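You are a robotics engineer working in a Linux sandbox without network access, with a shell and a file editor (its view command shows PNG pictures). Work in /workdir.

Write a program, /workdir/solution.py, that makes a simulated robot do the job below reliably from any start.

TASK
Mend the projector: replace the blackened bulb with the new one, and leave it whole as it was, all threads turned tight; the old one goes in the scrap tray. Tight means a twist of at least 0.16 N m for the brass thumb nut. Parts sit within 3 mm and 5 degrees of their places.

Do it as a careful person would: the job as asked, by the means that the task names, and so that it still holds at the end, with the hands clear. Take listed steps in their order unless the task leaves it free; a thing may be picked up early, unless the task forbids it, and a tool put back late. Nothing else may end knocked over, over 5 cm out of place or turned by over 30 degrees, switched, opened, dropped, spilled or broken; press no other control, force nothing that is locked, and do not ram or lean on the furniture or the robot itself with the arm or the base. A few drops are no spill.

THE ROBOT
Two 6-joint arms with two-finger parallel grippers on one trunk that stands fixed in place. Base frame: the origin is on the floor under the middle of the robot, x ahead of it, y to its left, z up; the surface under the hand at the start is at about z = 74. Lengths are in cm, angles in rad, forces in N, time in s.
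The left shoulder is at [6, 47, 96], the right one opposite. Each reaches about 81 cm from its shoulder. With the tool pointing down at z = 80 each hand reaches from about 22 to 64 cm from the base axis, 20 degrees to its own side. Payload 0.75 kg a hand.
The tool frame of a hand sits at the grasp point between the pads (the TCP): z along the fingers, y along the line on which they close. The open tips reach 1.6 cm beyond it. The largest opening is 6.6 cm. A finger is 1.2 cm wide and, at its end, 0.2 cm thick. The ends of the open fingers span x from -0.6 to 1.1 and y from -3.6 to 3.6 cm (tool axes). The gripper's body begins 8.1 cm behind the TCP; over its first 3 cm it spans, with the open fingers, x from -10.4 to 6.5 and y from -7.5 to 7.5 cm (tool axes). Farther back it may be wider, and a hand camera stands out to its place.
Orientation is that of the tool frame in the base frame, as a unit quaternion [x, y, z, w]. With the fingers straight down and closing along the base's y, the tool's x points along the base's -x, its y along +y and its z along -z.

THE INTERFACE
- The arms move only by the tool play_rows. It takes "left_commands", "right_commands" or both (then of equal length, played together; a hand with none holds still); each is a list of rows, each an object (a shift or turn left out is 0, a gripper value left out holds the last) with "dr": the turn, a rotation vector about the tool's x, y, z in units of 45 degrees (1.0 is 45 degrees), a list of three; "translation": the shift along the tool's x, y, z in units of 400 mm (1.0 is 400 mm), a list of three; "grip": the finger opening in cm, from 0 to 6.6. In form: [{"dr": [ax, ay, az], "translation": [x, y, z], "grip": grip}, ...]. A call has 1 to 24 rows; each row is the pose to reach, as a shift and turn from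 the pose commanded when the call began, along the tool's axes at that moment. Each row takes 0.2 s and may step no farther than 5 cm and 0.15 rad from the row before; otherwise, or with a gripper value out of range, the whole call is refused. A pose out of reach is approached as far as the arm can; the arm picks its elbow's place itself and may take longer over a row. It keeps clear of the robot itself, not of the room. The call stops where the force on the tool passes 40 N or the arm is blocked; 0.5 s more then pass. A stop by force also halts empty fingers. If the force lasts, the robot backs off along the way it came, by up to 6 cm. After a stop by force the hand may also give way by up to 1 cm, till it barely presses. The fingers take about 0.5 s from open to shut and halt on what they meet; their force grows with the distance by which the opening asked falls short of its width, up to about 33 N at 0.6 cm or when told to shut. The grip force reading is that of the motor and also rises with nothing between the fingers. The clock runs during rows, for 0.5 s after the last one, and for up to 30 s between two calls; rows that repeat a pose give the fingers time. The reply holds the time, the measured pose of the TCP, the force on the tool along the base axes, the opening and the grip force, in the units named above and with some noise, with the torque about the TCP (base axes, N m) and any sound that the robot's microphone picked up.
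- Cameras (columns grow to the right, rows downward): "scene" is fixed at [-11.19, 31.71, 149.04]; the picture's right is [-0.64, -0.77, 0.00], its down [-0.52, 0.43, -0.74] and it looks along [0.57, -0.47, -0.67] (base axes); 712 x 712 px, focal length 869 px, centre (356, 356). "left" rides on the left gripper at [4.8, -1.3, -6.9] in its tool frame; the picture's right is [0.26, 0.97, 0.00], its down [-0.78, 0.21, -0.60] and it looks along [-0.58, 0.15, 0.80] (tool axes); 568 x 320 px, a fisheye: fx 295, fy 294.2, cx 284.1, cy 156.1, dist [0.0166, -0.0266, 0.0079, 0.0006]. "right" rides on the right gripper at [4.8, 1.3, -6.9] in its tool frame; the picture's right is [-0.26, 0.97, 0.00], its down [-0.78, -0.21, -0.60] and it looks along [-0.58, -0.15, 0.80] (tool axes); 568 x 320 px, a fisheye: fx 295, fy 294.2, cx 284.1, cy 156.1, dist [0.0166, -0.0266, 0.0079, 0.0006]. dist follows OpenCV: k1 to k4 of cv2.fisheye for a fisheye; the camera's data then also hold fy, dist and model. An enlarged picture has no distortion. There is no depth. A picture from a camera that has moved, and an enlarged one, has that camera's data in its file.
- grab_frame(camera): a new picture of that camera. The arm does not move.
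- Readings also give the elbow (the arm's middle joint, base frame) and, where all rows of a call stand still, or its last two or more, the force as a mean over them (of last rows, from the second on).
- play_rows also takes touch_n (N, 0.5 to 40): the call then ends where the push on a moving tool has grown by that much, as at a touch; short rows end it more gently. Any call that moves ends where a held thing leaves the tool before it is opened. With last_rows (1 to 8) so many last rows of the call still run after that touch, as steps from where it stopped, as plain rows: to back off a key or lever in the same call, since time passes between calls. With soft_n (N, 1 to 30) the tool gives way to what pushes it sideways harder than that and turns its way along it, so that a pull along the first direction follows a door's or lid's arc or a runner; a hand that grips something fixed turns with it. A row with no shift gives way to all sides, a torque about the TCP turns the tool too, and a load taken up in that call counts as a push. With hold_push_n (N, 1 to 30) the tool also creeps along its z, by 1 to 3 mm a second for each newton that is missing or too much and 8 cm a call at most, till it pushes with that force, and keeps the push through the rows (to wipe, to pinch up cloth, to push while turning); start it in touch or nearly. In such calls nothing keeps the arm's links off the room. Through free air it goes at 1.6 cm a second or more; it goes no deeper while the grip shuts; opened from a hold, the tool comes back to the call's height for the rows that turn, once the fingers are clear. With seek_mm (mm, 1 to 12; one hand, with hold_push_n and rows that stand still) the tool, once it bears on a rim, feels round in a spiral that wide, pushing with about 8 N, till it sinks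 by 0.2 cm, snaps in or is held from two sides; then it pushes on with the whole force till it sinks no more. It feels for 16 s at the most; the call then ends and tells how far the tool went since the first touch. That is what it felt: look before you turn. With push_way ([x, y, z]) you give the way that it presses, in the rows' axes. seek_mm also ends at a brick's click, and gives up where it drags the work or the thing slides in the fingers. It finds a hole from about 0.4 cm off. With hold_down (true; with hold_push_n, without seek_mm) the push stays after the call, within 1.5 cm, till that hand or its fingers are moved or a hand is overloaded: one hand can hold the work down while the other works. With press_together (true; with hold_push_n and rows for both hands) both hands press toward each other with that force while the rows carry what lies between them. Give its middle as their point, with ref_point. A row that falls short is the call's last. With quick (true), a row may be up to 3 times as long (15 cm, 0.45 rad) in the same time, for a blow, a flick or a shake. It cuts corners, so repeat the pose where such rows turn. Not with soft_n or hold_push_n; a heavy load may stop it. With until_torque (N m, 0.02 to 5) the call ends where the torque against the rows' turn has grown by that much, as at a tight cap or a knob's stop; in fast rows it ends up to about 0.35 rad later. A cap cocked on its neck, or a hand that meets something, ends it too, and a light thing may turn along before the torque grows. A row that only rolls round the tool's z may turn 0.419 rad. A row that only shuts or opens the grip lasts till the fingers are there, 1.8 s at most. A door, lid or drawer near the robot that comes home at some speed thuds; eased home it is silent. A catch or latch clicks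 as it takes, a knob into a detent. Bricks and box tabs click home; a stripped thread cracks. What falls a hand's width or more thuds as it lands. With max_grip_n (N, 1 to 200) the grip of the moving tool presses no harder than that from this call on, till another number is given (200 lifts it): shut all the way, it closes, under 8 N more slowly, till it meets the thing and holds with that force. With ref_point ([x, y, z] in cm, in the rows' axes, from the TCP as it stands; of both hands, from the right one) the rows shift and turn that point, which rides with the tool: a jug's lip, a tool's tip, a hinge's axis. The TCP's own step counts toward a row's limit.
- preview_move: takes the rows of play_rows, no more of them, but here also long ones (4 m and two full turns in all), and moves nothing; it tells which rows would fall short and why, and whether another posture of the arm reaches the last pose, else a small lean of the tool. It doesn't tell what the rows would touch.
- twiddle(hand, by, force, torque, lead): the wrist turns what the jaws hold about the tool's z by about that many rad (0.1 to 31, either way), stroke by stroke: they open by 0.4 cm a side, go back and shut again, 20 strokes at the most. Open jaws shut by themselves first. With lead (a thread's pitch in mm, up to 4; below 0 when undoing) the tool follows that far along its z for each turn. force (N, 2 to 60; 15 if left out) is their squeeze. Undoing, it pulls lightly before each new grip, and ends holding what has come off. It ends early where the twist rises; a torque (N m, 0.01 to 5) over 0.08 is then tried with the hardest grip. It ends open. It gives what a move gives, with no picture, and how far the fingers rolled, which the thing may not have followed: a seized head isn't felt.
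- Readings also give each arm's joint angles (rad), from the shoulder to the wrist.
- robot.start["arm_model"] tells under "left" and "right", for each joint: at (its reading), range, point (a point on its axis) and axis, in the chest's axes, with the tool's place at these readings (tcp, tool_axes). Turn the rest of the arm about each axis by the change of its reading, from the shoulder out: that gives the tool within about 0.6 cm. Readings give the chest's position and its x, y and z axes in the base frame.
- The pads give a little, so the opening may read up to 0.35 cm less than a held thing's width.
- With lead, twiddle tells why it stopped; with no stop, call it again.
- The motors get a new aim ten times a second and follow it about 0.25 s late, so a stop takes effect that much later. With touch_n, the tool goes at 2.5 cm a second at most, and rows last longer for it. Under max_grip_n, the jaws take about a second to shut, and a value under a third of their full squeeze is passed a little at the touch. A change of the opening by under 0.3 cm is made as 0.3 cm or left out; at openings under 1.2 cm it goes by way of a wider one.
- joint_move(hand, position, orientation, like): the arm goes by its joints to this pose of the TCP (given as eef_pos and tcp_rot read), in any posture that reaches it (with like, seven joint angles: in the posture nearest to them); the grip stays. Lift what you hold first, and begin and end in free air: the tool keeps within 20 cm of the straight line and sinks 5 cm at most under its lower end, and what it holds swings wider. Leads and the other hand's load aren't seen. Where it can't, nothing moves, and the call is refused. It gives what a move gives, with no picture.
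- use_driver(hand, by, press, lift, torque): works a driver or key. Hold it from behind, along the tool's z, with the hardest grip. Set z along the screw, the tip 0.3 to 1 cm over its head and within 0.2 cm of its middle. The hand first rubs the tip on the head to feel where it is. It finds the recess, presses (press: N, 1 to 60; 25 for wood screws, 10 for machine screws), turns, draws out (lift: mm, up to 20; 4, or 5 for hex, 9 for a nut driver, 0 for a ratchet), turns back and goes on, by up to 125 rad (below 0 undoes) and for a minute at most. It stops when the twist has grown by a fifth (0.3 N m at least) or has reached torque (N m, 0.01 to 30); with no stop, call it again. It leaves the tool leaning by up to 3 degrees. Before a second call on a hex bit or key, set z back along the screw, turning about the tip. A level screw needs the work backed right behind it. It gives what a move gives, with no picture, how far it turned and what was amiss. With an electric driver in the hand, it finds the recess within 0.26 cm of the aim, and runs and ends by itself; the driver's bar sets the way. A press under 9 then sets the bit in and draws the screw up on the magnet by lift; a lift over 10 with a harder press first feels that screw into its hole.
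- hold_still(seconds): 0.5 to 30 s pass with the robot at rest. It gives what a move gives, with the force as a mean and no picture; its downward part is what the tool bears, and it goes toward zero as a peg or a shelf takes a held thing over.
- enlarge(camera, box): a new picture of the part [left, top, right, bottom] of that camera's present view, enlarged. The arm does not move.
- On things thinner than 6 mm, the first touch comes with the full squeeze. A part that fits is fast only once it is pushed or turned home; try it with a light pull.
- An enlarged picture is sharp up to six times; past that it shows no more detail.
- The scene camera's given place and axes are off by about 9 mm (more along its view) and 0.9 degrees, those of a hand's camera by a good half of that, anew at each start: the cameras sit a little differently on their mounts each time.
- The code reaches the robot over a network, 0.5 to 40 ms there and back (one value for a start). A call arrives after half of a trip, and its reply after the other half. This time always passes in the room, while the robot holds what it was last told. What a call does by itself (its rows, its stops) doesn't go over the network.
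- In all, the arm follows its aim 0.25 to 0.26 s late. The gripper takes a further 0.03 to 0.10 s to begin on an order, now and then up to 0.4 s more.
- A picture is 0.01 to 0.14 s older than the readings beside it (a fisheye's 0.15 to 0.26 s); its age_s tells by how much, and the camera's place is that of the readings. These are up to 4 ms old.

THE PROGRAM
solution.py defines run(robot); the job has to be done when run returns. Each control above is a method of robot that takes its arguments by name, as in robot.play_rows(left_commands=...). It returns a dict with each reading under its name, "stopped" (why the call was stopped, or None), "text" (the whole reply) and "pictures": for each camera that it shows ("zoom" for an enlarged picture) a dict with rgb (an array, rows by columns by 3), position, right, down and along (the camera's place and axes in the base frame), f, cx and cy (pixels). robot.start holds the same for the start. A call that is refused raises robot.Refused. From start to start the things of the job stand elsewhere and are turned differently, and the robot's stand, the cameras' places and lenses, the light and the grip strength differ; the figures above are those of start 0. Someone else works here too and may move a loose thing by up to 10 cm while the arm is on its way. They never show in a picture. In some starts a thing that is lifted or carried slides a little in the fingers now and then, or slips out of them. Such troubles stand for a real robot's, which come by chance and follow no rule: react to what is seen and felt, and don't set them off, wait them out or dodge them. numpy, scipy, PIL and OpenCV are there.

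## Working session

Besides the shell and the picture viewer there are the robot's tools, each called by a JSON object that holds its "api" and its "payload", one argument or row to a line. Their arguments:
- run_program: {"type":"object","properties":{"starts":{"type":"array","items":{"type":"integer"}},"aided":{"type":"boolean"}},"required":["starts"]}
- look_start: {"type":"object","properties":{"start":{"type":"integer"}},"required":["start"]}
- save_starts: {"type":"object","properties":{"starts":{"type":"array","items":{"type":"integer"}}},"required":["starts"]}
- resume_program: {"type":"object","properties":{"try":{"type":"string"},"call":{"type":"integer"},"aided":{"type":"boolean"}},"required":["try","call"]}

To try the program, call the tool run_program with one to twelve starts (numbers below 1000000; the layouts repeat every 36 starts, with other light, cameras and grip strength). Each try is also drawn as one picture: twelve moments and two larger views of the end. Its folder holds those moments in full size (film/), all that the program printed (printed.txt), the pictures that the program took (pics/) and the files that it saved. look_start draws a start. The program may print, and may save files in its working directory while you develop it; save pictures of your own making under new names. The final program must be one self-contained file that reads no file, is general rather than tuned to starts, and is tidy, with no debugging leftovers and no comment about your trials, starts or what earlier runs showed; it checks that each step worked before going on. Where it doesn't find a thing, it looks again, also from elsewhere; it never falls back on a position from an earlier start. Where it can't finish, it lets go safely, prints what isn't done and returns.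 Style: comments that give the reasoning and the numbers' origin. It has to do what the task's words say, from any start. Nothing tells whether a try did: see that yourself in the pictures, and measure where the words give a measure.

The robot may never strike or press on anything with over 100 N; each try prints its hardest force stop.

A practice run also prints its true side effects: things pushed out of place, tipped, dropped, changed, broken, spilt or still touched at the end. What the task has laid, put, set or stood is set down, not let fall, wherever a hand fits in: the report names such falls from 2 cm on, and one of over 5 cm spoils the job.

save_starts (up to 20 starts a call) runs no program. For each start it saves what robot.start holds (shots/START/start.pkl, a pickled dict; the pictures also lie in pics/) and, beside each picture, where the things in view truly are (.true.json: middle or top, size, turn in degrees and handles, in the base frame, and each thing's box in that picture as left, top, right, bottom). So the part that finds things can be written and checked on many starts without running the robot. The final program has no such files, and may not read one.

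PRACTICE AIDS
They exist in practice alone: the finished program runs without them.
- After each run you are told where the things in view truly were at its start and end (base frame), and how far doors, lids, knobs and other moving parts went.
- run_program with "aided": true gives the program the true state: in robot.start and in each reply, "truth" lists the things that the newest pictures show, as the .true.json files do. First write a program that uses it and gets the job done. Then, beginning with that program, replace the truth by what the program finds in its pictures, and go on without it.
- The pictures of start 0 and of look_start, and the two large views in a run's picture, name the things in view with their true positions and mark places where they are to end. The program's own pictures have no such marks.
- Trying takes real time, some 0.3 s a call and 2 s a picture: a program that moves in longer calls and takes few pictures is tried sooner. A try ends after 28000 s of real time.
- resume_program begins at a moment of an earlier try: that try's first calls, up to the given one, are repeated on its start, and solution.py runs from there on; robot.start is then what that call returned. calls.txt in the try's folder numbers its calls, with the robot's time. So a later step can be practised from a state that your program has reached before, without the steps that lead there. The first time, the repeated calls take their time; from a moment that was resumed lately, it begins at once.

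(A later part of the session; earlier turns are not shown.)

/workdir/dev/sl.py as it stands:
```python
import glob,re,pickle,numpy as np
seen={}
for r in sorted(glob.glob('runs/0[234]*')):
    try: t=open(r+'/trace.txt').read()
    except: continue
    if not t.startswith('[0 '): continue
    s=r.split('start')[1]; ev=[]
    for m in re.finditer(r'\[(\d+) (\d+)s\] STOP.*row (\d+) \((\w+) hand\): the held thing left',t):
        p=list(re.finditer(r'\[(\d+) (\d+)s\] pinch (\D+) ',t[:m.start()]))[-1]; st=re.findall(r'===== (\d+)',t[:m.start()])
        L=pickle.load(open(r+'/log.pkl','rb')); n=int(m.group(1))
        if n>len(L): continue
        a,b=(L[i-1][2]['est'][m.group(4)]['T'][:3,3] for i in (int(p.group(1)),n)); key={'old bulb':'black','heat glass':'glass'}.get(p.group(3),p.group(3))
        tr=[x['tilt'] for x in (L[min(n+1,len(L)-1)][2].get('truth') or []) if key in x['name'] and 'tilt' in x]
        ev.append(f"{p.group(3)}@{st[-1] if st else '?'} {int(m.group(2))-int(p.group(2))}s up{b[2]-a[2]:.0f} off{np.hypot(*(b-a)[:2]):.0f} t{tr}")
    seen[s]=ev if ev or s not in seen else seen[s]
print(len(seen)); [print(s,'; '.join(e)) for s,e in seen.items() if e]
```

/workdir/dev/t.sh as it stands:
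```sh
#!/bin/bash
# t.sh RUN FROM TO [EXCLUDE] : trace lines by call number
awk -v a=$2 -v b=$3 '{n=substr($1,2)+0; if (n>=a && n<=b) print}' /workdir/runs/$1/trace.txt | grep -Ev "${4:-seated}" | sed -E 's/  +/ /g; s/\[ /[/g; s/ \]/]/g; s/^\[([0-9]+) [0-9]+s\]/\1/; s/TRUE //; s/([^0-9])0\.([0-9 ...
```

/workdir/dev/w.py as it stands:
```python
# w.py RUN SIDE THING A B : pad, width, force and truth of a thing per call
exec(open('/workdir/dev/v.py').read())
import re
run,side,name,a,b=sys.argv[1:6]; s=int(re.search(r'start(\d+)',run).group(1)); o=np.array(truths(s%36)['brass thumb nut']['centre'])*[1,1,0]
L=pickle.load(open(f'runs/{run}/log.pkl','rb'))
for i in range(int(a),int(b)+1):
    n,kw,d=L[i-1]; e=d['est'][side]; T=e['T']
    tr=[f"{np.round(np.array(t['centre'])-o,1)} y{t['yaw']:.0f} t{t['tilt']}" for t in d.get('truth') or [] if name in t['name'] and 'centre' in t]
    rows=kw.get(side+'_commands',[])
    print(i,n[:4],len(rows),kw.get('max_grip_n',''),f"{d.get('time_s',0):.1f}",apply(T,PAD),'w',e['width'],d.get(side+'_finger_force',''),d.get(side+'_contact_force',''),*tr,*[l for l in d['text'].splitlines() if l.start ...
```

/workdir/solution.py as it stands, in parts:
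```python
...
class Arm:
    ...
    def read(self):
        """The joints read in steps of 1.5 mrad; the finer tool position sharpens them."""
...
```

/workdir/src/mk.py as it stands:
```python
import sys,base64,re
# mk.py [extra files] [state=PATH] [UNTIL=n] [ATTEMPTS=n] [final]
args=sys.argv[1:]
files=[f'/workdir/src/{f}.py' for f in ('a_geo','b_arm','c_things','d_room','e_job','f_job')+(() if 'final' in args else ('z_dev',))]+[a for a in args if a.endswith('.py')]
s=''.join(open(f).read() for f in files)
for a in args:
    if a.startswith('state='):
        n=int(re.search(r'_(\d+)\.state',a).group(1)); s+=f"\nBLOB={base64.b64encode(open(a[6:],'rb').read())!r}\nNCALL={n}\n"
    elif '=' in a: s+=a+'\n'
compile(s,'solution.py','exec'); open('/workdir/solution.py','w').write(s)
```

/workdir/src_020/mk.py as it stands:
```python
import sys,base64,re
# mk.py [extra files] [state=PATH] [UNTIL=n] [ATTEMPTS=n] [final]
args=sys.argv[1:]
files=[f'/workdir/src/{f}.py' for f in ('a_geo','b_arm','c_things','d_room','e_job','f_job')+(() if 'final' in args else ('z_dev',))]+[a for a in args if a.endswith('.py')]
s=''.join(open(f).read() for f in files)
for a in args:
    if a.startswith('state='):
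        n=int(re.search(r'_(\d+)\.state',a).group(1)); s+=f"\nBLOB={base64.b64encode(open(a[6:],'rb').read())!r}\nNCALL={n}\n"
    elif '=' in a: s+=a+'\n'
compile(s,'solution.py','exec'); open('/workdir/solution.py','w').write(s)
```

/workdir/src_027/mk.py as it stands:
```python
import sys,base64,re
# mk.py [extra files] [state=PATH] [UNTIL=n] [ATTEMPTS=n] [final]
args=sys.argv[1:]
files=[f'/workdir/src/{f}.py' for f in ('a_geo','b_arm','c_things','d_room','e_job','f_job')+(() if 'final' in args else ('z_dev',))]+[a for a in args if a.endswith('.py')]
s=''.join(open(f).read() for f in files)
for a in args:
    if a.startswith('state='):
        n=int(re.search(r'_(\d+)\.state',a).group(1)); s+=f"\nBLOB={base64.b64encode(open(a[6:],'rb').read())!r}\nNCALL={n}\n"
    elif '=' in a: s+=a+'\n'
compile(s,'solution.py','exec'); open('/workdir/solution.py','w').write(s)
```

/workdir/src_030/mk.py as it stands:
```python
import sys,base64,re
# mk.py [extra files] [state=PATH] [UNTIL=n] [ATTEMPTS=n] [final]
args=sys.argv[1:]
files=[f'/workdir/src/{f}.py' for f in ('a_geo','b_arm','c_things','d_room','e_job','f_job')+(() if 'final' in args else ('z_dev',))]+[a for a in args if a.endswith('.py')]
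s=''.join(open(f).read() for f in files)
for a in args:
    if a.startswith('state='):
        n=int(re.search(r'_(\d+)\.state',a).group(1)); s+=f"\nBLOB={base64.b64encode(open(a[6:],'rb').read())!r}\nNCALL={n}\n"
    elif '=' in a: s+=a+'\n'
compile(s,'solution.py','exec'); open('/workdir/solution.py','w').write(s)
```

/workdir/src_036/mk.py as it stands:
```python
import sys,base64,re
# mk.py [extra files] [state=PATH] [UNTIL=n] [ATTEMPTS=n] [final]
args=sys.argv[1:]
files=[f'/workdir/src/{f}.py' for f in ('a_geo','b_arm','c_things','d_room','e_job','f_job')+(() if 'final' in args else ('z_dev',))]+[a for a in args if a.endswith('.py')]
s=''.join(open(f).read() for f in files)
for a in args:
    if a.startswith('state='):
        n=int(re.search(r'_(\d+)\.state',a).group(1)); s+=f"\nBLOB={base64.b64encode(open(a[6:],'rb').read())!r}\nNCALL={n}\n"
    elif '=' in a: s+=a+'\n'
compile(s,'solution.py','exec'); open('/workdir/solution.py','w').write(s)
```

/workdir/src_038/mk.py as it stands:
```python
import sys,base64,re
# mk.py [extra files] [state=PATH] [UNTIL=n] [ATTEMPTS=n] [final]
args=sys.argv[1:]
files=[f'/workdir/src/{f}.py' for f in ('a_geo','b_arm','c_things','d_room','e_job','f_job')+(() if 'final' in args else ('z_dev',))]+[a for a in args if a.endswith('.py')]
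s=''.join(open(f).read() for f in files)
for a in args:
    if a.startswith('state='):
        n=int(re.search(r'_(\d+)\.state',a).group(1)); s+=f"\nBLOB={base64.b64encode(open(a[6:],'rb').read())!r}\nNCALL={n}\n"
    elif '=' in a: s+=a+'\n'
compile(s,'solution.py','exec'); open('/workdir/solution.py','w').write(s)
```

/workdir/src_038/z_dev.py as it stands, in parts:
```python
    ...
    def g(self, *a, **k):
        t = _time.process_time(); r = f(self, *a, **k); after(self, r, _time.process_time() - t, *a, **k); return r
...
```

```bash
cd /workdir; sed -i "s/runs\/0\[234\]\*/runs\/'+__import__('sys').argv[1]+'/" dev/sl.py; python3 dev/sl.py '038*'; a=$(grep "STOP" runs/038_start270/trace.txt | head -1 | sed -E 's/^\[([0-9]+) .*/\1/'); OMP_NUM_THREADS=1 python3 dev/w.py 038_start270 left glass $((a-4)) $((a+4)) | sed -E 's/ +/ /g'; a=$(grep "STOP" runs/038_start257/trace.txt | tail -1 | sed -E 's/^\[([0-9]+) .*/\1/'); OMP_NUM_THREADS=1 python3 dev/w.py 038_start257 left glass $((a-2)) $((a+1)) | sed -E 's/ +/ /g'; grep -E "=====|seated nut|TROUBLE" runs/038_start264/trace.txt | sed -E 's/\[([0-9]+) [0-9]+s\] +/\1 /; s/seated nut .* TRUE \[ *([^ ]+) +([^ ]+) .*/\1/; s/===== ([0-9]+).*/S\1/' | awk '{printf "%s:%s ", $1, $2}'
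```

```text
12
257 cover@4 17s up1 off31 t[0]; heat glass@10 6s up14 off1 t[0]
270 heat glass@10 6s up14 off0 t[41]
274 cover@11 8s up15 off7 t[0]
498 play 3 945.4 [-6.09 29.72 80.76] w 6.2 0.1 [1.0, 0.7, 2.1] [-6.1 29.9 79.3] y-89 t0
499 play 2 14.0 947.3 [-6.14 29.54 80.68] w 4.17 13.2 [2.3, 0.3, 5.2] [-6.3 29.8 79.3] y-90 t1
500 play 8 949.4 [-6.14 29.57 83.17] w 4.17 13.0 [1.0, -0.5, -4.3] [-6.2 29.8 81.8] y-90 t0
501 grab 0 0.0 [-6.14 29.57 83.17] w 4.17 [-6.2 29.8 81.8] y-90 t0
502 play 14 953.0 [-6.07 29.67 94.42] w 2.61 0.1 [0.8, -0.2, -0.1] [-12.5 27.3 76.6] y-49 t97 heard: thud
503 play 3 954.3 [-6.17 29.79 94.41] w 0.0 17.6 [2.7, 0.6, -1.2] [-29.8 38.4 25.2] y59 t69
504 play 2 955.4 [-6.17 29.76 94.42] w 1.21 0.1 [-1.1, 0.7, -2.0] [ 700.9 993.8 -5996.8] y67 t41 heard: crash
505 play 0 956.5 [-6.17 29.76 94.42] w 1.21 0.0 [0.0, 0.3, -1.7] [ 700.9 993.8 -5996.8] y67 t41
506 play 17 960.6 [-11.92 31.07 99.51] w 1.21 0.0 [5.5, -0.9, 0.7] [ 700.9 993.8 -5996.8] y67 t41
416 play 8 826.2 [-6.27 30.16 82.77] w 4.21 11.9 [-0.8, -0.3, -4.2] [-6.1 30.1 81.7] y-60 t0
417 grab 0 0.0 [-6.27 30.16 82.77] w 4.21 [-6.1 30.1 81.7] y-60 t0
418 play 14 830.2 [-6.62 30.31 94.71] w 2.09 0.1 [-0.9, 0.7, -0.6] [-7.3 30.1 79.3] y-49 t0
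419 play 3 831.3 [-6.69 30.28 94.79] w 0.0 22.1 [-1.8, 0.7, -0.9] [-7.3 30.1 79.3] y-49 t0
0:S0 40:S1 44:S1 46:S2 50:0. 53:0. 58:0. 68:0. 81:0. 96:-0.1 111:-0.1 124:-0.5 135:-0.5 158:S3 173:S4 207:S5 225:TROUBLE 229:S5 266:S6 308:S7 337:S8 418:S9 443:S10 504:S11 605:S12 653:S13 657:-1.7 660:-1.7 664:-1.7 675:-1.7 689:-1.7 701:-1.6 706:-1.6 715:-1.6 726:-1.6 738:-1.6 751:-1.6 761:-1.6 773:S14 773:S14 773:S14 775:S14 
```

```bash
cd /workdir; W=120 dev/t.sh 038_start264 207 225 "NO|seated" | tail -6; grep -E "=====|match projector" runs/038_start264/trace.txt | sed -E 's/\[([0-9]+) [0-9]+s\] +/\1 /; s/match .* TRUE \[ *([^ ]+) +([^ ]+) .*\] y([-0-9]+).*/\3/; s/===== ([0-9]+).*/S\1/' | awk '$1>150&&$1<660{printf "%s:%s ", $1, $2}'; echo; for r in runs/038_*; do echo -n "${r: -3}:"; for t in "new bulb" "heat glass" "cover" "nut"; do echo -n " $(grep -c "height $t" $r/trace.txt)"; done; echo -n "; "; done; grep " wrench" runs/038_start276/trace.txt | cut -c1-170
```

```text
207 plan heat glass 2.9 .6s ('left', 'lean 1', array([0., -0., -3.]))
208 travel left [-.53 4.08 92.66] q [.76 .74 .87 .01 1.5 -.35] err [.13 -.04 .28] .1s
209 match projector OK 173 197 .89 [-.5 9.7 82.6] y-93 t0 err [.04 .17 .04]
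212 match projector OK 172 195 .85 [-.5 9.7 82.6] y-93 t0 err [.06 .18 .04]
225 advance left [-.55 4.04 87.15] short .51 F [2. -2. 2.1] err [.22 -.22 .51]
225 TROUBLE the fingers met something .5 cm short of the heat glass
158:S3 173:S4 176:-93 178:-93 207:S5 209:-93 212:-93 229:S5 231:-93 234:-93 266:S6 270:-93 284:-93 287:-93 308:S7 337:S8 394:-93 403:-93 418:S9 422:-93 425:-93 443:S10 446:-93 504:S11 507:-93 605:S12 626:-93 634:-93 653:S13 657:-95 
257: 1 1 1 1; 264: 1 1 3 2; 267: 1 1 1 1; 270: 2 0 0 0; 272: 1 1 1 1; 274: 1 1 2 1; 275: 1 1 1 1; 276: 2 1 1 1; 278: 2 1 1 1; 279: 1 1 1 1; 281: 1 1 1 1; 282: 2 2 1 2; [652 1223s]  wrench 0.215 [170, 230, 230, 260, 240, 210, 220, 190, 200, 130, 130, 50, 80, 200, 180, 200, 200, 260, 270, 290, -10] grip 30.9 TRUE [-0.4 -0.1 89.9] y-164 t0
```

```bash
cd /workdir && python3 src/mk.py final && wc -l solution.py && python3 -c "import ast;ast.parse(open('solution.py').read());print('ok')" && grep -n -i -E "truth|open\(|pickle|imwrite|\.save\(|DEV|trial|start [0-9]" solution.py | head -20; diff -rq src src_038
```

```text
2096 solution.py
ok
```

```bash
cd /workdir && sed -n 1,80p solution.py; tail -n 120 solution.py
```

```text
"""Changes the bulb of a slide projector.

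Steps: unscrew the thumb nut; set nut, cover and heat glass aside; pull the blackened bulb while
the other hand holds the projector down, and lay it in the tray; stand the new bulb in the socket
and press it till it clicks; put glass and cover back; turn the nut tight.

The joints' readings are off by degrees, so each arm is first calibrated against the cover's
louvres, and each thing is located by the hand's own camera just before the hand acts on it.
All poses are 4 x 4 matrices in cm. The world frame has its origin on the floor under the
projector's stud, y toward the lens and z up, as the projector stood at the beginning.
The things' dimensions were measured in calibrated pictures of them.
"""

import itertools
from collections import Counter, namedtuple
from functools import partial

import cv2
import numpy as np
from scipy.optimize import least_squares
from scipy.spatial.distance import cdist
from scipy.spatial.transform import Rotation

DEG = np.pi / 180
EX, EY, EZ = np.eye(3)


class Trouble(Exception):
    """A step did not work."""


# ------------------------------------------------------------------ geometry

def pose(rot=None, pos=(0, 0, 0)):
    T = np.eye(4)
    if rot is not None:
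        T[:3, :3] = rot
    T[:3, 3] = pos
    return T


def shift(x=0.0, y=0.0, z=0.0):
    return pose(None, (x, y, z))


def turn(vec):
    return cv2.Rodrigues(np.asarray(vec, float))[0]


def yawed(angle, pos=(0, 0, 0)):
    return pose(turn(EZ * angle), pos)


def inv(T):
    return pose(T[:3, :3].T, -T[:3, :3].T @ T[:3, 3])


def rotvec(R):
    return Rotation.from_matrix(R).as_rotvec()


def unit(v):
    v = np.asarray(v, float)
    return v / (np.linalg.norm(v, axis=-1, keepdims=True) + 1e-12)


def apply(T, points):
    return np.asarray(points, float) @ T[:3, :3].T + T[:3, 3]


def nearest_rotation(M):
    u, _, vt = np.linalg.svd(M)
    return u @ vt


def nudge(T, x):
    """T turned by x[:3] about its own origin and shifted by x[3:], in the outer axes."""
    return pose(turn(x[:3]) @ T[:3, :3], T[:3, 3] + x[3:])


            raise Trouble("the old bulb is not in the tray")

    def stand_new(self):
        bulb, grasps, projector = self.new, GRASPS["bulb to stand"], self.projector
        plan = None if self.holder(bulb) else self.plan(bulb, grasps, self.seats(bulb), bulb.lift)
        # At this cost the fingers would pass within about 2 mm of something.
        if plan is None or plan.cost > 6:
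            self.relay(bulb, grasps, self.seats(bulb), bulb.lift)
            plan = self.plan(bulb, grasps, self.seats(bulb), bulb.lift)
        self.take(plan, bulb)
        goal = inv(projector.T) @ self.carry(plan.arm, self.seats(bulb), bulb.lift)
        self.sight_projector(plan.arm)
        self.insert(plan.arm, goal, 0.9)
        bulb.set(projector.T @ bulb.seat, projector)
        self.let_go(plan.arm, bulb.grasp)

    def press_new(self):
        bulb = self.new
        plan = self.plan(bulb, GRASPS["standing bulb"])
        self.approach(plan, bulb)
        self.pinch(plan.arm, bulb, plan.grasp, 28)
        for force in range(8, 33, 4):
            plan.arm.push(-force)
            self.snapped = "snap" in self.link.heard
            if self.snapped:
                break
        plan.arm.push(0)
        self.let_go(plan.arm, plan.grasp)
        if not self.snapped:
            raise Trouble("the new bulb did not snap home")

    # The whole.

    def recover(self):
        """After trouble: notes what has slipped out, opens the empty hands a little and backs off."""
        self.pressing = None
        for arm in self.arms:
            arm.ease()
            if self.load(arm) and not self.holds(arm):
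                self.lose(self.load(arm))
            if self.load(arm) is None and arm.width < OPEN - 0.3:
                arm.grip(min(arm.width + 1.2, OPEN))
        for arm in self.arms:
            load = self.load(arm)
            if load and self.above_seat(load) is not None:
                arm.move(shift(0, 0, max(load.lift - self.above_seat(load), 0.1)) @ arm.T, 4.0, False)
                continue
            ways = [way for way in self.ways_out(arm, arm.q, self.scene(arm)) if len(way) == 4]
            # At the end of its reach, the arm can only rise by its shoulder.
            ways = ways or [[arm.q + RAISE * angle for angle in (0.02, 0.04, 0.06)]]
            if arm.T[2, 3] < 95:
                arm.follow(ways[0 if load else -1], False)

    def unload(self, arm):
        """Gets rid of what a hand still holds: at a free place, or else on whatever is below it."""
        thing = self.load(arm)
        if thing and not attempt(self, f"set the {thing.name} down", partial(self.set_aside, thing)) and self.load(arm):
            arm.advance(shift(0, 0, TABLE - arm.T[2, 3]) @ arm.T, 0.6)
            thing.set(thing.T)
            self.let_go(arm, thing.grasp, EZ)

    def to_do(self):
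        """The steps that are left as things stand, each with its name."""
        projector, nut, cover, glass, old, new = self.projector, self.nut, self.cover, self.glass, self.old, self.new
        unmended = not self.snapped
        scrapped = old.parent is None and not old.lost and self.in_tray(old.T)

        def in_the_way(thing):
            """A part that is still held after trouble is set down too, to be taken afresh."""
            return self.holder(thing) or (unmended and not thing.lost and thing.T[2, 3] > BOARD + thing.foot + 3)

        steps = [(not self.surveyed, "calibrate the arms on the projector", self.survey),
                 *((thing.lost, f"find the {thing.name}", partial(self.find, thing)) for thing in self.things),
                 (unmended and nut.parent is projector, "unscrew the nut", self.unscrew),
                 (in_the_way(nut), "set the nut aside", partial(self.set_aside, nut) if self.holder(nut) else self.pick_up_nut),
                 (in_the_way(cover), "set the cover aside", partial(self.set_aside, cover)),
                 (in_the_way(glass), "set the heat glass aside", partial(self.set_aside, glass)),
                 (old.parent is projector, "pull the old bulb", self.pull_old),
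                 (not scrapped, "lay the old bulb in the tray", self.scrap_old),
                 (new.parent is not projector, "stand the new bulb in the socket", self.stand_new),
                 (unmended, "press the new bulb home", self.press_new),
                 (unmended or glass.parent is not projector, "put the heat glass back", partial(self.put_back, glass, 0.25)),
                 (unmended or cover.parent is not projector, "put the cover back", partial(self.put_back, cover, 0.35)),
                 (unmended or nut.parent is not projector, "put the nut on the stud", self.start_nut),
                 (not self.tight, "turn the nut tight", self.tighten)]
        return [(name, step) for due, name, step in steps if due]


def attempt(job, name, step):
    """Runs a step. After trouble of any kind the hands back off. Tells whether all went well."""
    try:
        step()
        return True
    except Exception as trouble:
        print(f"Could not {name}: {trouble}")
    for _ in range(2):
        try:
            job.recover()
            break
        except Trouble as trouble:
            print(f"Could not back off: {trouble}")
    return False


def run(robot):
    job, failures = Job(robot), Counter()
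    # Fifteen steps do it when nothing goes wrong.
    for _ in range(60):
        # An old bulb that cannot be got into the tray is no reason to leave the projector in pieces.
        steps = [(name, step) for name, step in job.to_do()
                 if not (failures[name] >= ATTEMPTS and "old bulb" in name and job.old.parent is None)]
        if not steps or failures[steps[0][0]] >= ATTEMPTS:
            break
        failures[steps[0][0]] += not attempt(job, *steps[0])
    for arm in job.arms:
        attempt(job, f"empty the {arm.side} hand", partial(job.unload, arm))
    for arm in job.arms:
        attempt(job, f"take the {arm.side} hand away", partial(job.rest, arm))
    left = [name for name, _ in job.to_do()]
    print("Not done: " + "; ".join(left) + "." if left else "The projector is mended.")
```

{"api": "run_program", "payload": {
  "starts": [288,291,294,297,300,303,306,309,312,315,318,321],
  "aided": false
}}

```text
start 288: the program ran to its end; ended at 1324 s after 719 calls; force stops 0; side effects: none; picture: runs/039_start288/film.png
truly, at the start (base frame, cm): louvred cover middle [36.7, 7.9, 84.3], turned -90.0 degrees; new bulb middle [32.1, -2.3, 76.3], turned -43.0 degrees; brass thumb nut middle [36.7, 5.1, 89.9], turned -90.0 degrees; scrap tray top [36.7, -12.8, 75.4], turned -90.0 degrees; projector middle [36.7, 14.9, 82.6], turned -90.0 degrees; short lap board middle [36.7, 13.5, 75.4], turned -90.0 degrees; scrap tray middle [36.7, -12.8, 76.1], turned -90.0 degrees; projector leaflet middle [69.8, 3.4, 87.3], turned -78.0 degrees
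truly, at the end (base frame, cm): louvred cover middle [36.4, 7.8, 84.3], turned -91.0 degrees; brass thumb nut middle [36.4, 5.1, 89.9], turned 128.0 degrees; blackened bulb middle [37.4, -13.2, 76.7], turned -112.0 degrees; scrap tray top [36.8, -12.7, 75.4], turned -90.0 degrees; projector middle [36.6, 14.9, 82.6], turned -91.0 degrees
The nut took a twist of 0.25 N m.
The projector is mended.

start 291: the program ran to its end; ended at 1289 s after 653 calls; force stops 0; side effects: none; picture: runs/039_start291/film.png
truly, at the start (base frame, cm): louvred cover middle [41.7, 17.9, 84.3], turned -90.0 degrees; new bulb middle [47.6, 5.0, 76.3], turned 10.0 degrees; brass thumb nut middle [41.7, 15.1, 89.9], turned -90.0 degrees; scrap tray top [41.7, -2.8, 75.4], turned -90.0 degrees; scrap tray middle [41.7, -2.8, 76.1], turned -90.0 degrees; projector middle [41.7, 24.9, 82.6], turned -90.0 degrees; short lap board middle [41.7, 23.5, 75.4], turned -90.0 degrees
truly, at the end (base frame, cm): louvred cover middle [41.6, 17.8, 84.3], turned -90.0 degrees; brass thumb nut middle [41.6, 15.0, 89.9], turned -98.0 degrees; blackened bulb middle [41.7, -3.1, 76.6], turned -84.0 degrees; scrap tray top [41.8, -2.8, 75.4], turned -90.0 degrees; projector middle [41.7, 24.8, 82.6], turned -91.0 degrees; short lap board middle [41.8, 23.5, 75.4], turned -90.0 degrees
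The nut took a twist of 0.24 N m.
The projector is mended.

start 294: the program ran to its end; ended at 1298 s after 691 calls; force stops 0; side effects: none; picture: runs/039_start294/film.png
truly, at the start (base frame, cm): louvred cover middle [41.7, -2.1, 84.3], turned -90.0 degrees; new bulb middle [36.7, -13.1, 76.2], turned -38.0 degrees; brass thumb nut middle [41.7, -4.9, 89.9], turned -90.0 degrees; scrap tray top [41.7, -22.8, 75.4], turned -90.0 degrees; projector middle [41.7, 4.9, 82.6], turned -90.0 degrees; short lap board middle [41.7, 3.5, 75.4], turned -90.0 degrees; scrap tray middle [41.7, -22.8, 76.1], turned -90.0 degrees; projector leaflet middle [68.8, -8.4, 87.3], turned -98.0 degrees
truly, at the end (base frame, cm): louvred cover middle [41.7, -2.1, 84.3], turned -90.0 degrees; brass thumb nut middle [41.7, -4.9, 89.9], turned -27.0 degrees; blackened bulb middle [41.9, -22.6, 76.7], turned -91.0 degrees; scrap tray top [41.7, -22.8, 75.4], turned -90.0 degrees; scrap tray middle [41.7, -22.8, 76.1], turned -90.0 degrees
The nut took a twist of 0.24 N m.
The projector is mended.

start 297: the program ran to its end; ended at 1307 s after 699 calls; force stops 0; side effects: none; picture: runs/039_start297/film.png
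truly, at the start (base frame, cm): louvred cover middle [41.7, 7.9, 84.3], turned -90.0 degrees; new bulb middle [36.8, -3.8, 76.3], turned -35.0 degrees; brass thumb nut middle [41.7, 5.1, 89.9], turned -90.0 degrees; scrap tray top [41.7, -12.8, 75.4], turned -90.0 degrees; projector middle [41.7, 14.9, 82.6], turned -90.0 degrees; scrap tray middle [41.7, -12.8, 76.1], turned -90.0 degrees; short lap board middle [41.7, 13.5, 75.4], turned -90.0 degrees
truly, at the end (base frame, cm): louvred cover middle [41.3, 7.8, 84.3], turned -91.0 degrees; brass thumb nut middle [41.3, 5.0, 89.9], turned -40.0 degrees; blackened bulb middle [41.6, -13.7, 76.7], turned -90.0 degrees; scrap tray top [41.8, -12.8, 75.4], turned -90.0 degrees
The nut took a twist of 0.21 N m.
The projector is mended.

start 300: the program ran to its end; ended at 1320 s after 700 calls; force stops 0; side effects: none; picture: runs/039_start300/film.png
truly, at the start (base frame, cm): louvred cover middle [46.7, 7.9, 84.3], turned -90.0 degrees; new bulb middle [55.0, -1.9, 76.2], turned -106.0 degrees; brass thumb nut middle [46.7, 5.1, 89.9], turned -90.0 degrees; scrap tray top [39.8, -11.0, 75.4], turned 176.0 degrees; scrap tray middle [39.8, -11.0, 76.1], turned 176.0 degrees; projector middle [46.7, 14.9, 82.6], turned -90.0 degrees; short lap board middle [46.7, 13.5, 75.4], turned -90.0 degrees
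truly, at the end (base frame, cm): louvred cover middle [45.9, 7.7, 84.3], turned -93.0 degrees; brass thumb nut middle [45.8, 4.9, 89.9], turned 74.0 degrees; blackened bulb middle [40.1, -11.2, 76.7], turned -3.0 degrees; scrap tray top [39.9, -11.0, 75.4], turned 176.0 degrees
The nut took a twist of 0.22 N m.
The projector is mended.

start 303: the program ran to its end; ended at 1316 s after 685 calls; force stops 0; side effects: none; picture: runs/039_start303/film.png
truly, at the start (base frame, cm): louvred cover middle [36.7, 12.9, 84.3], turned -90.0 degrees; new bulb middle [28.9, 1.0, 76.2], turned 120.0 degrees; brass thumb nut middle [36.7, 10.1, 89.9], turned -90.0 degrees; scrap tray top [36.7, -7.8, 75.4], turned -90.0 degrees; scrap tray middle [36.7, -7.8, 76.1], turned -90.0 degrees; projector middle [36.7, 19.9, 82.6], turned -90.0 degrees; short lap board middle [36.7, 18.5, 75.4], turned -90.0 degrees
truly, at the end (base frame, cm): louvred cover middle [36.6, 12.9, 84.3], turned -91.0 degrees; brass thumb nut middle [36.5, 10.1, 89.9], turned -91.0 degrees; blackened bulb middle [37.0, -7.8, 76.7], turned -90.0 degrees; scrap tray top [36.7, -7.5, 75.4], turned -90.0 degrees; projector middle [36.6, 19.9, 82.6], turned -91.0 degrees; short lap board middle [36.8, 18.5, 75.4], turned -90.0 degrees
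The nut took a twist of 0.25 N m.
The projector is mended.

start 306: the program ran to its end; ended at 1432 s after 774 calls; force stops 0; side effects: none; picture: runs/039_start306/film.png
truly, at the start (base frame, cm): louvred cover middle [51.7, 12.9, 84.3], turned -90.0 degrees; new bulb middle [50.8, 4.3, 76.2], turned -91.0 degrees; brass thumb nut middle [51.7, 10.1, 89.9], turned -90.0 degrees; scrap tray top [54.2, -9.1, 75.4], turned 33.0 degrees; scrap tray middle [54.2, -9.1, 76.1], turned 33.0 degrees; projector middle [51.7, 19.9, 82.6], turned -90.0 degrees; short lap board middle [51.7, 18.5, 75.4], turned -90.0 degrees
truly, at the end (base frame, cm): louvred cover middle [50.8, 12.8, 84.3], turned -93.0 degrees; brass thumb nut middle [50.7, 9.9, 89.9], turned -11.0 degrees; blackened bulb middle [54.7, -8.7, 76.7], turned -147.0 degrees; scrap tray top [54.4, -9.1, 75.4], turned 33.0 degrees
Could not put the cover back: the fingers met something 3.3 cm short of the cover
The nut took a twist of 0.21 N m.
The projector is mended.

start 309: the program ran to its end; ended at 1274 s after 674 calls; force stops 0; side effects: none; picture: runs/039_start309/film.png
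truly, at the start (base frame, cm): louvred cover middle [41.7, 7.9, 84.3], turned -90.0 degrees; new bulb middle [49.6, -2.5, 76.3], turned -151.0 degrees; brass thumb nut middle [41.7, 5.1, 89.9], turned -90.0 degrees; scrap tray top [41.7, -12.8, 75.4], turned -90.0 degrees; projector middle [41.7, 14.9, 82.6], turned -90.0 degrees; short lap board middle [41.7, 13.5, 75.4], turned -90.0 degrees; scrap tray middle [41.7, -12.8, 76.1], turned -90.0 degrees; projector leaflet middle [65.2, 14.6, 87.3], turned -91.0 degrees
truly, at the end (base frame, cm): louvred cover middle [41.4, 7.8, 84.3], turned -91.0 degrees; brass thumb nut middle [41.3, 5.1, 89.9], turned 135.0 degrees; blackened bulb middle [43.1, -13.3, 76.7], turned 64.0 degrees; scrap tray top [41.8, -12.8, 75.4], turned -90.0 degrees; projector middle [41.5, 14.9, 82.6], turned -91.0 degrees
Could not put the cover back: the cover is not where it was
The nut took a twist of 0.25 N m.
The projector is mended.

start 312: the program ran to its end; ended at 1235 s after 644 calls; force stops 0; side effects: none; picture: runs/039_start312/film.png
truly, at the start (base frame, cm): louvred cover middle [41.7, 7.9, 84.3], turned -90.0 degrees; new bulb middle [37.8, -1.0, 76.2], turned 131.0 degrees; brass thumb nut middle [41.7, 5.1, 89.9], turned -90.0 degrees; scrap tray top [36.5, -12.5, 75.4], turned -127.0 degrees; projector middle [41.7, 14.9, 82.6], turned -90.0 degrees; scrap tray middle [36.5, -12.5, 76.1], turned -127.0 degrees; short lap board middle [41.7, 13.5, 75.4], turned -90.0 degrees; projector leaflet middle [72.3, 13.7, 87.3], turned -105.0 degrees
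truly, at the end (base frame, cm): louvred cover middle [41.4, 7.8, 84.3], turned -91.0 degrees; brass thumb nut middle [41.3, 5.0, 89.9], turned -68.0 degrees; blackened bulb middle [37.0, -12.6, 76.7], turned -111.0 degrees; scrap tray top [36.6, -12.5, 75.4], turned -127.0 degrees; projector middle [41.5, 14.8, 82.6], turned -91.0 degrees
Could not put the nut on the stud: the nut is not where it was
The nut took a twist of 0.26 N m.
The projector is mended.

start 315: the program ran to its end; ended at 1297 s after 684 calls; force stops 0; side effects: none; picture: runs/039_start315/film.png
truly, at the start (base frame, cm): louvred cover middle [41.7, 2.9, 84.3], turned -90.0 degrees; new bulb middle [50.6, -8.8, 76.2], turned -26.0 degrees; brass thumb nut middle [41.7, 0.1, 89.9], turned -90.0 degrees; scrap tray top [43.3, -17.0, 75.4], turned 109.0 degrees; projector middle [41.7, 9.9, 82.6], turned -90.0 degrees; short lap board middle [41.7, 8.5, 75.4], turned -90.0 degrees; scrap tray middle [43.3, -17.0, 76.1], turned 109.0 degrees
truly, at the end (base frame, cm): louvred cover middle [40.6, 2.9, 84.3], turned -94.0 degrees; brass thumb nut middle [40.4, 0.0, 89.9], turned -110.0 degrees; blackened bulb middle [43.2, -17.0, 76.7], turned 110.0 degrees; scrap tray top [43.4, -17.0, 75.4], turned 109.0 degrees
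The nut took a twist of 0.28 N m.
The projector is mended.

start 318: the program ran to its end; ended at 1213 s after 640 calls; force stops 0; side effects: none; picture: runs/039_start318/film.png
truly, at the start (base frame, cm): louvred cover middle [41.7, 17.9, 84.3], turned -90.0 degrees; new bulb middle [34.1, 6.8, 76.2], turned 102.0 degrees; brass thumb nut middle [41.7, 15.1, 89.9], turned -90.0 degrees; scrap tray top [50.0, 1.5, 75.4], turned 117.0 degrees; projector middle [41.7, 24.9, 82.6], turned -90.0 degrees; scrap tray middle [50.0, 1.5, 76.1], turned 117.0 degrees; short lap board middle [41.7, 23.5, 75.4], turned -90.0 degrees; projector leaflet middle [67.2, 34.0, 87.3], turned -100.0 degrees
truly, at the end (base frame, cm): louvred cover middle [41.6, 17.9, 84.3], turned -90.0 degrees; brass thumb nut middle [41.6, 15.1, 89.9], turned -102.0 degrees; blackened bulb middle [50.9, 1.4, 76.7], turned -83.0 degrees; scrap tray top [50.1, 1.8, 75.4], turned 118.0 degrees; projector middle [41.6, 24.9, 82.6], turned -90.0 degrees; short lap board middle [41.7, 23.5, 75.4], turned -90.0 degrees
The nut took a twist of 0.24 N m.
The projector is mended.

start 321: the program ran to its end; ended at 1364 s after 709 calls; force stops 0; side effects: none; picture: runs/039_start321/film.png
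truly, at the start (base frame, cm): louvred cover middle [41.7, 7.9, 84.3], turned -90.0 degrees; new bulb middle [48.3, -4.5, 76.3], turned 97.0 degrees; brass thumb nut middle [41.7, 5.1, 89.9], turned -90.0 degrees; scrap tray top [32.9, -8.5, 75.4], turned -168.0 degrees; projector middle [41.7, 14.9, 82.6], turned -90.0 degrees; scrap tray middle [32.9, -8.5, 76.1], turned -168.0 degrees; short lap board middle [41.7, 13.5, 75.4], turned -90.0 degrees; projector leaflet middle [66.1, 9.4, 87.3], turned -97.0 degrees
truly, at the end (base frame, cm): louvred cover middle [41.6, 7.8, 84.3], turned -91.0 degrees; brass thumb nut middle [41.5, 5.0, 89.9], turned -65.0 degrees; blackened bulb middle [32.4, -8.9, 76.7], turned 5.0 degrees; scrap tray top [33.0, -8.5, 75.4], turned -167.0 degrees; projector middle [41.6, 14.8, 82.6], turned -91.0 degrees
The nut took a twist of 0.26 N m.
The projector is mended.
```

View /workdir/runs/039_start306/film.png

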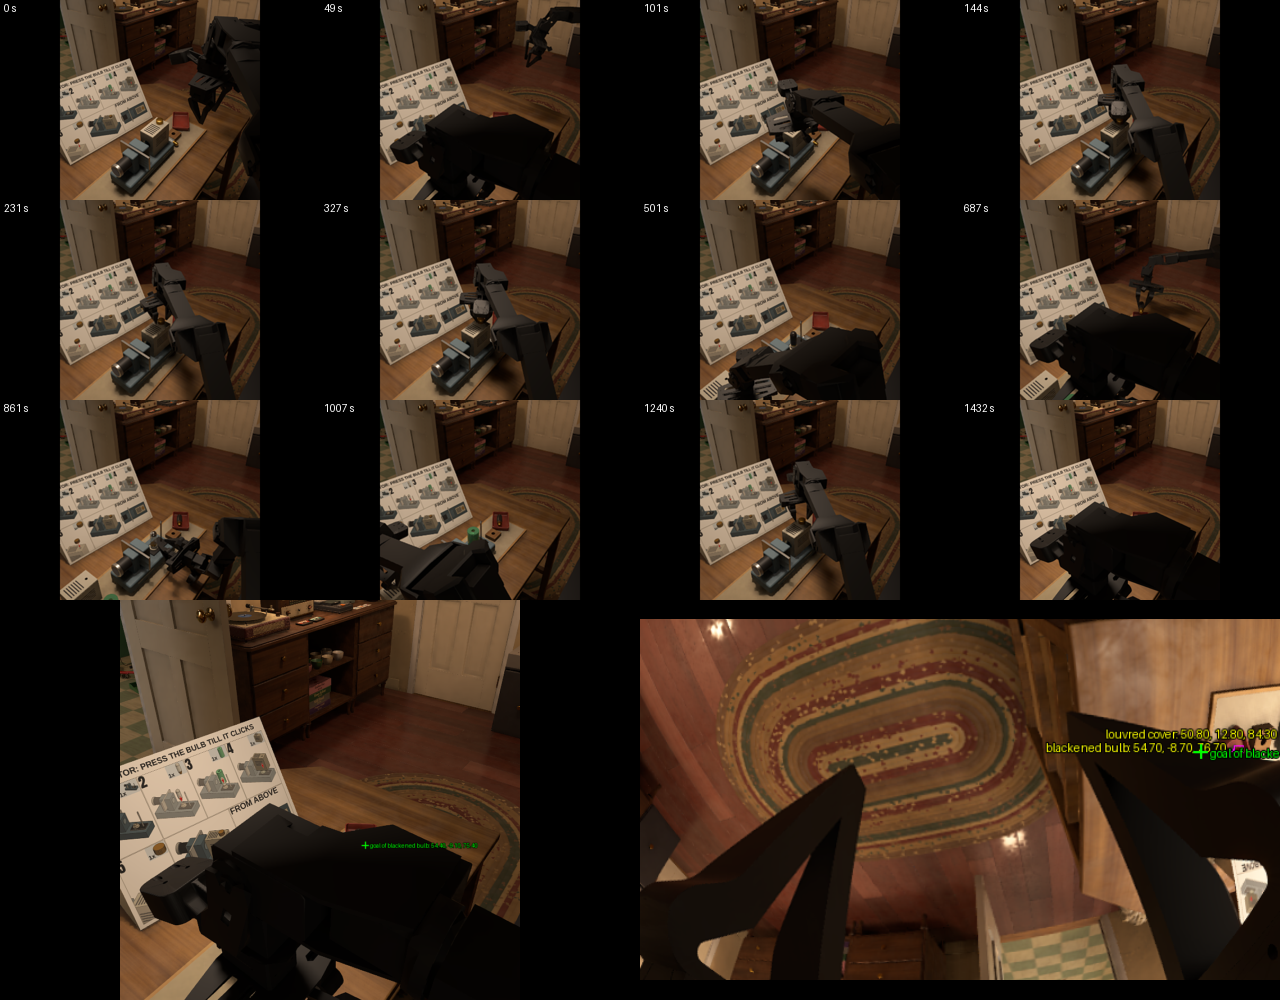

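```bash
cd /workdir && ls runs/039_start306 runs/039_start306/film && ls runs/039_start306/pics | wc -l && ls runs/039_start306/pics | grep png | tr '\n' ' ' && sed -n 1,5p runs/039_start306/calls.txt | cut -c1-250; cat dev/o.py
```

```text
runs/039_start306:
calls.txt
film
film.png
pics
printed.txt
solution.py

runs/039_start306/film:
00_0s.png
01_49s.png
02_101s.png
03_144s.png
04_231s.png
05_327s.png
06_501s.png
07_687s.png
08_861s.png
09_1007s.png
10_1240s.png
11_1432s.png
206
000_left.png 000_right.png 000_scene.png 005_left.png 007_left.png 008_left.png 011_left.png 013_left.png 016_left.png 020_left.png 022_left.png 030_right.png 033_right.png 034_right.png 037_right.png 042_right.png 046_right.png 048_right.png 052_right.png 059_left.png 062_left.png 066_left.png 070_left.png 075_left.png 091_left.png 107_left.png 122_left.png 133_left.png 144_left.png 162_left.png 174_left.png 191_left.png 210_left.png 216_left.png 227_left.png 231_left.png 233_left.png 248_left.png 250_left.png 254_left.png 266_left.png 268_left.png 271_left.png 283_left.png 287_left.png 299_left.png 303_right.png 321_left.png 324_left.png 369_left.png 376_right.png 379_right.png 394_right.png 406_right.png 408_right.png 410_right.png 415_left.png 418_left.png 431_left.png 433_left.png 438_left.png 449_left.png 451_left.png 454_left.png 467_left.png 472_left.png 473_left.png 481_left.png 496_left.png 503_left.png 506_left.png 524_left.png 526_left.png 529_left.png 543_left.png 547_left.png 582_left.png 587_left.png 589_left.png 591_left.png 603_left.png 605_left.png 607_left.png 621_left.png 624_left.png 658_left.png 663_left.png 666_left.png 674_left.png 679_left.png 680_left.png 686_left.png 699_left.png 709_left.png 713_left.png 718_left.png 729_left.png 745_left.png 755_left.png 770_left.png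 781_left.png 793_left.png 804_left.png 1 5.0 s play_rows
2 9.3 s play_rows
3 10.8 s play_rows
4 10.8 s grab_frame
5 12.0 s play_rows
# o.py COLS SCALE run:call,call ... -> overlay of the logged best fit (green good, magenta bad)
exec(open('/workdir/dev/v.py').read())
def room_at(v,d):
    room=Room(FakeRobot(0)); N={t.name:t for t in room.things}
    for a in room.arms:
        e=d['est'][a.side]; a.mount=e['mount']; a.width=e['width']; a.q=e['q']; a.base=np.eye(4); a.base=e['T']@inv(a.T)
    for n,T,p in d['things']:
        t=N[n]
        if T is None: t.local=None; t.parent=None
        else: t.set(T,None if p is None else N.get(p) or room.arms[p=='right'])
    return room,N
def load(run,calls):
    L=pickle.load(open(f'/workdir/runs/{run}/log.pkl','rb'))
    off=int(open(f'/workdir/runs/{run}/trace.txt').readline().split()[0][1:])
    fs={int(f.split('/')[-1].split('_')[0]):f for f in glob.glob(f'/workdir/runs/{run}/pics/*.png')}
    fs=[fs[k] for k in sorted(fs) if k>0]
    cs=[(i+1+off,n,kw,d) for i,(n,kw,d) in enumerate(L) if d['pictures']]
    for f,(i,n,kw,d) in zip(fs[-len(cs):],cs):
        if calls is not None and i not in calls: continue
        p=dict(list(d['pictures'].values())[0]); p['rgb']=np.array(Image.open(f).convert('RGB'))
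        v=View(p); v.raw=p["rgb"]; v.cam=kw['camera']; v.call=i; v.extra=d['extra']; v.truth=d.get('truth'); v.run=run; v.d=d
        room,N=room_at(v,d); a=room.arms[v.cam=='right']; v.arm=a
        v.T=a.T@a.mount; v.mask=a.finger_mask()
        yield v,room,N
def show(room,v,th,T,tag,s=1):
    im=cv2.resize(bright(v),None,fx=s,fy=s,interpolation=cv2.INTER_CUBIC)
    E=moved(T,room.visible(th,T,v.T[:3,3]))
    if len(E):
        m,n,ok,seen=find_edges(v,E,v.T,2); r=np.abs(((v.project(E[:,:3])-m)*n).sum(1)); g=ok&(r<1.2)
        draw(im,v,E[g,:3],(0,255,0),s,1); draw(im,v,E[seen&~g,:3],(255,0,255),s,1)
    return label(im,tag)
def crop(im,v,T,s,w,h):
    u=(v.project(T[:3,3])*s).astype(int); x=int(np.clip(u[0]-w//2,0,im.shape[1]-w)); y=int(np.clip(u[1]-h//2,0,im.shape[0]-h))
    return im[y:y+h,x:x+w].copy()
if __name__=='__main__':
    cols,s=int(sys.argv[1]),float(sys.argv[2]); ims=[]
    for a in sys.argv[3:]:
        run,calls=a.split(':')
        for v,room,N in load(run,[int(c) for c in calls.split(',')]):
            if not v.extra: ims.append(label(bright(v),f'{run} {v.call}')); continue
            n,T,good,shown,score,tag=max(v.extra,key=lambda e:e[2]*e[4]); tag=f'{run[4:]} {v.call} {n} {good}/{shown} {score:.2f}'
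            im=show(room,v,N[n],T,tag,s)
            ims.append(im if s==1 else label(crop(im,v,T,s,400,320),tag))
    sheet(ims,cols)
```

```bash
cd /workdir && cat > dev/endsheet.py <<'E'
import glob,sys,cv2,numpy as np
runs=sorted(glob.glob(sys.argv[1]))
def green(im):
    h=cv2.cvtColor(im,cv2.COLOR_BGR2HSV)
    return ((h[...,0]>40)&(h[...,0]<90)&(h[...,1]>70)&(h[...,2]>50)).sum()
A,B,C=[],[],[]
for r in runs:
    fs=sorted(glob.glob(r+'/pics/*.png'),key=lambda f:int(f.split('/')[-1].split('_')[0]))
    fs=[f for f in fs if 'scene' not in f]
    ims=[cv2.imread(f) for f in fs]; g=[green(i) for i in ims]
    big=max(i for i,x in enumerate(g) if x>0.5*max(g))
    last=max(i for i,x in enumerate(g) if x>700)
    def lab(i):
        im=(255*(ims[i]/255.)**0.7).astype(np.uint8); cv2.putText(im,r[-3:]+' '+fs[i].split('/')[-1],(4,16),0,0.6,(0,255,255),2); return im
    print(r[-3:],[(fs[i].split('/')[-1][:5],int(g[i])) for i in range(big-8,last+2)])
    A.append(lab(big)); B.append(lab(last)); C.append(lab(len(fs)-1))
for n,L in (('A',A),('B',B),('C',C)):
    cv2.imwrite(f'/tmp/end{n}.png',np.vstack([np.hstack(L[i:i+3]) for i in range(0,len(L),3)]))
E
OMP_NUM_THREADS=1 python3 dev/endsheet.py 'runs/039_*' | cut -c1-420 | head -4
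```

```text
288 [('443_r', 0), ('450_l', 80), ('454_l', 40), ('476_l', 33), ('478_l', 6797), ('481_l', 8975), ('496_l', 18272), ('501_l', 15484), ('531_l', 15110), ('537_l', 3465), ('539_l', 9)]
291 [('423_l', 0), ('429_l', 47), ('432_l', 62), ('452_l', 0), ('454_l', 6474), ('457_l', 8653), ('470_l', 17377), ('475_l', 17524), ('501_l', 17384), ('507_l', 3193), ('509_l', 0)]
294 [('416_r', 240), ('424_l', 0), ('427_l', 0), ('450_l', 0), ('453_l', 6020), ('456_l', 8123), ('467_l', 16997), ('471_l', 21534), ('500_l', 18231), ('505_l', 3254), ('507_l', 300)]
297 [('436_r', 0), ('443_l', 0), ('446_l', 28), ('467_l', 0), ('469_l', 7361), ('472_l', 10225), ('484_l', 21413), ('488_l', 21795), ('519_l', 21060), ('525_l', 3518), ('528_l', 0)]
```

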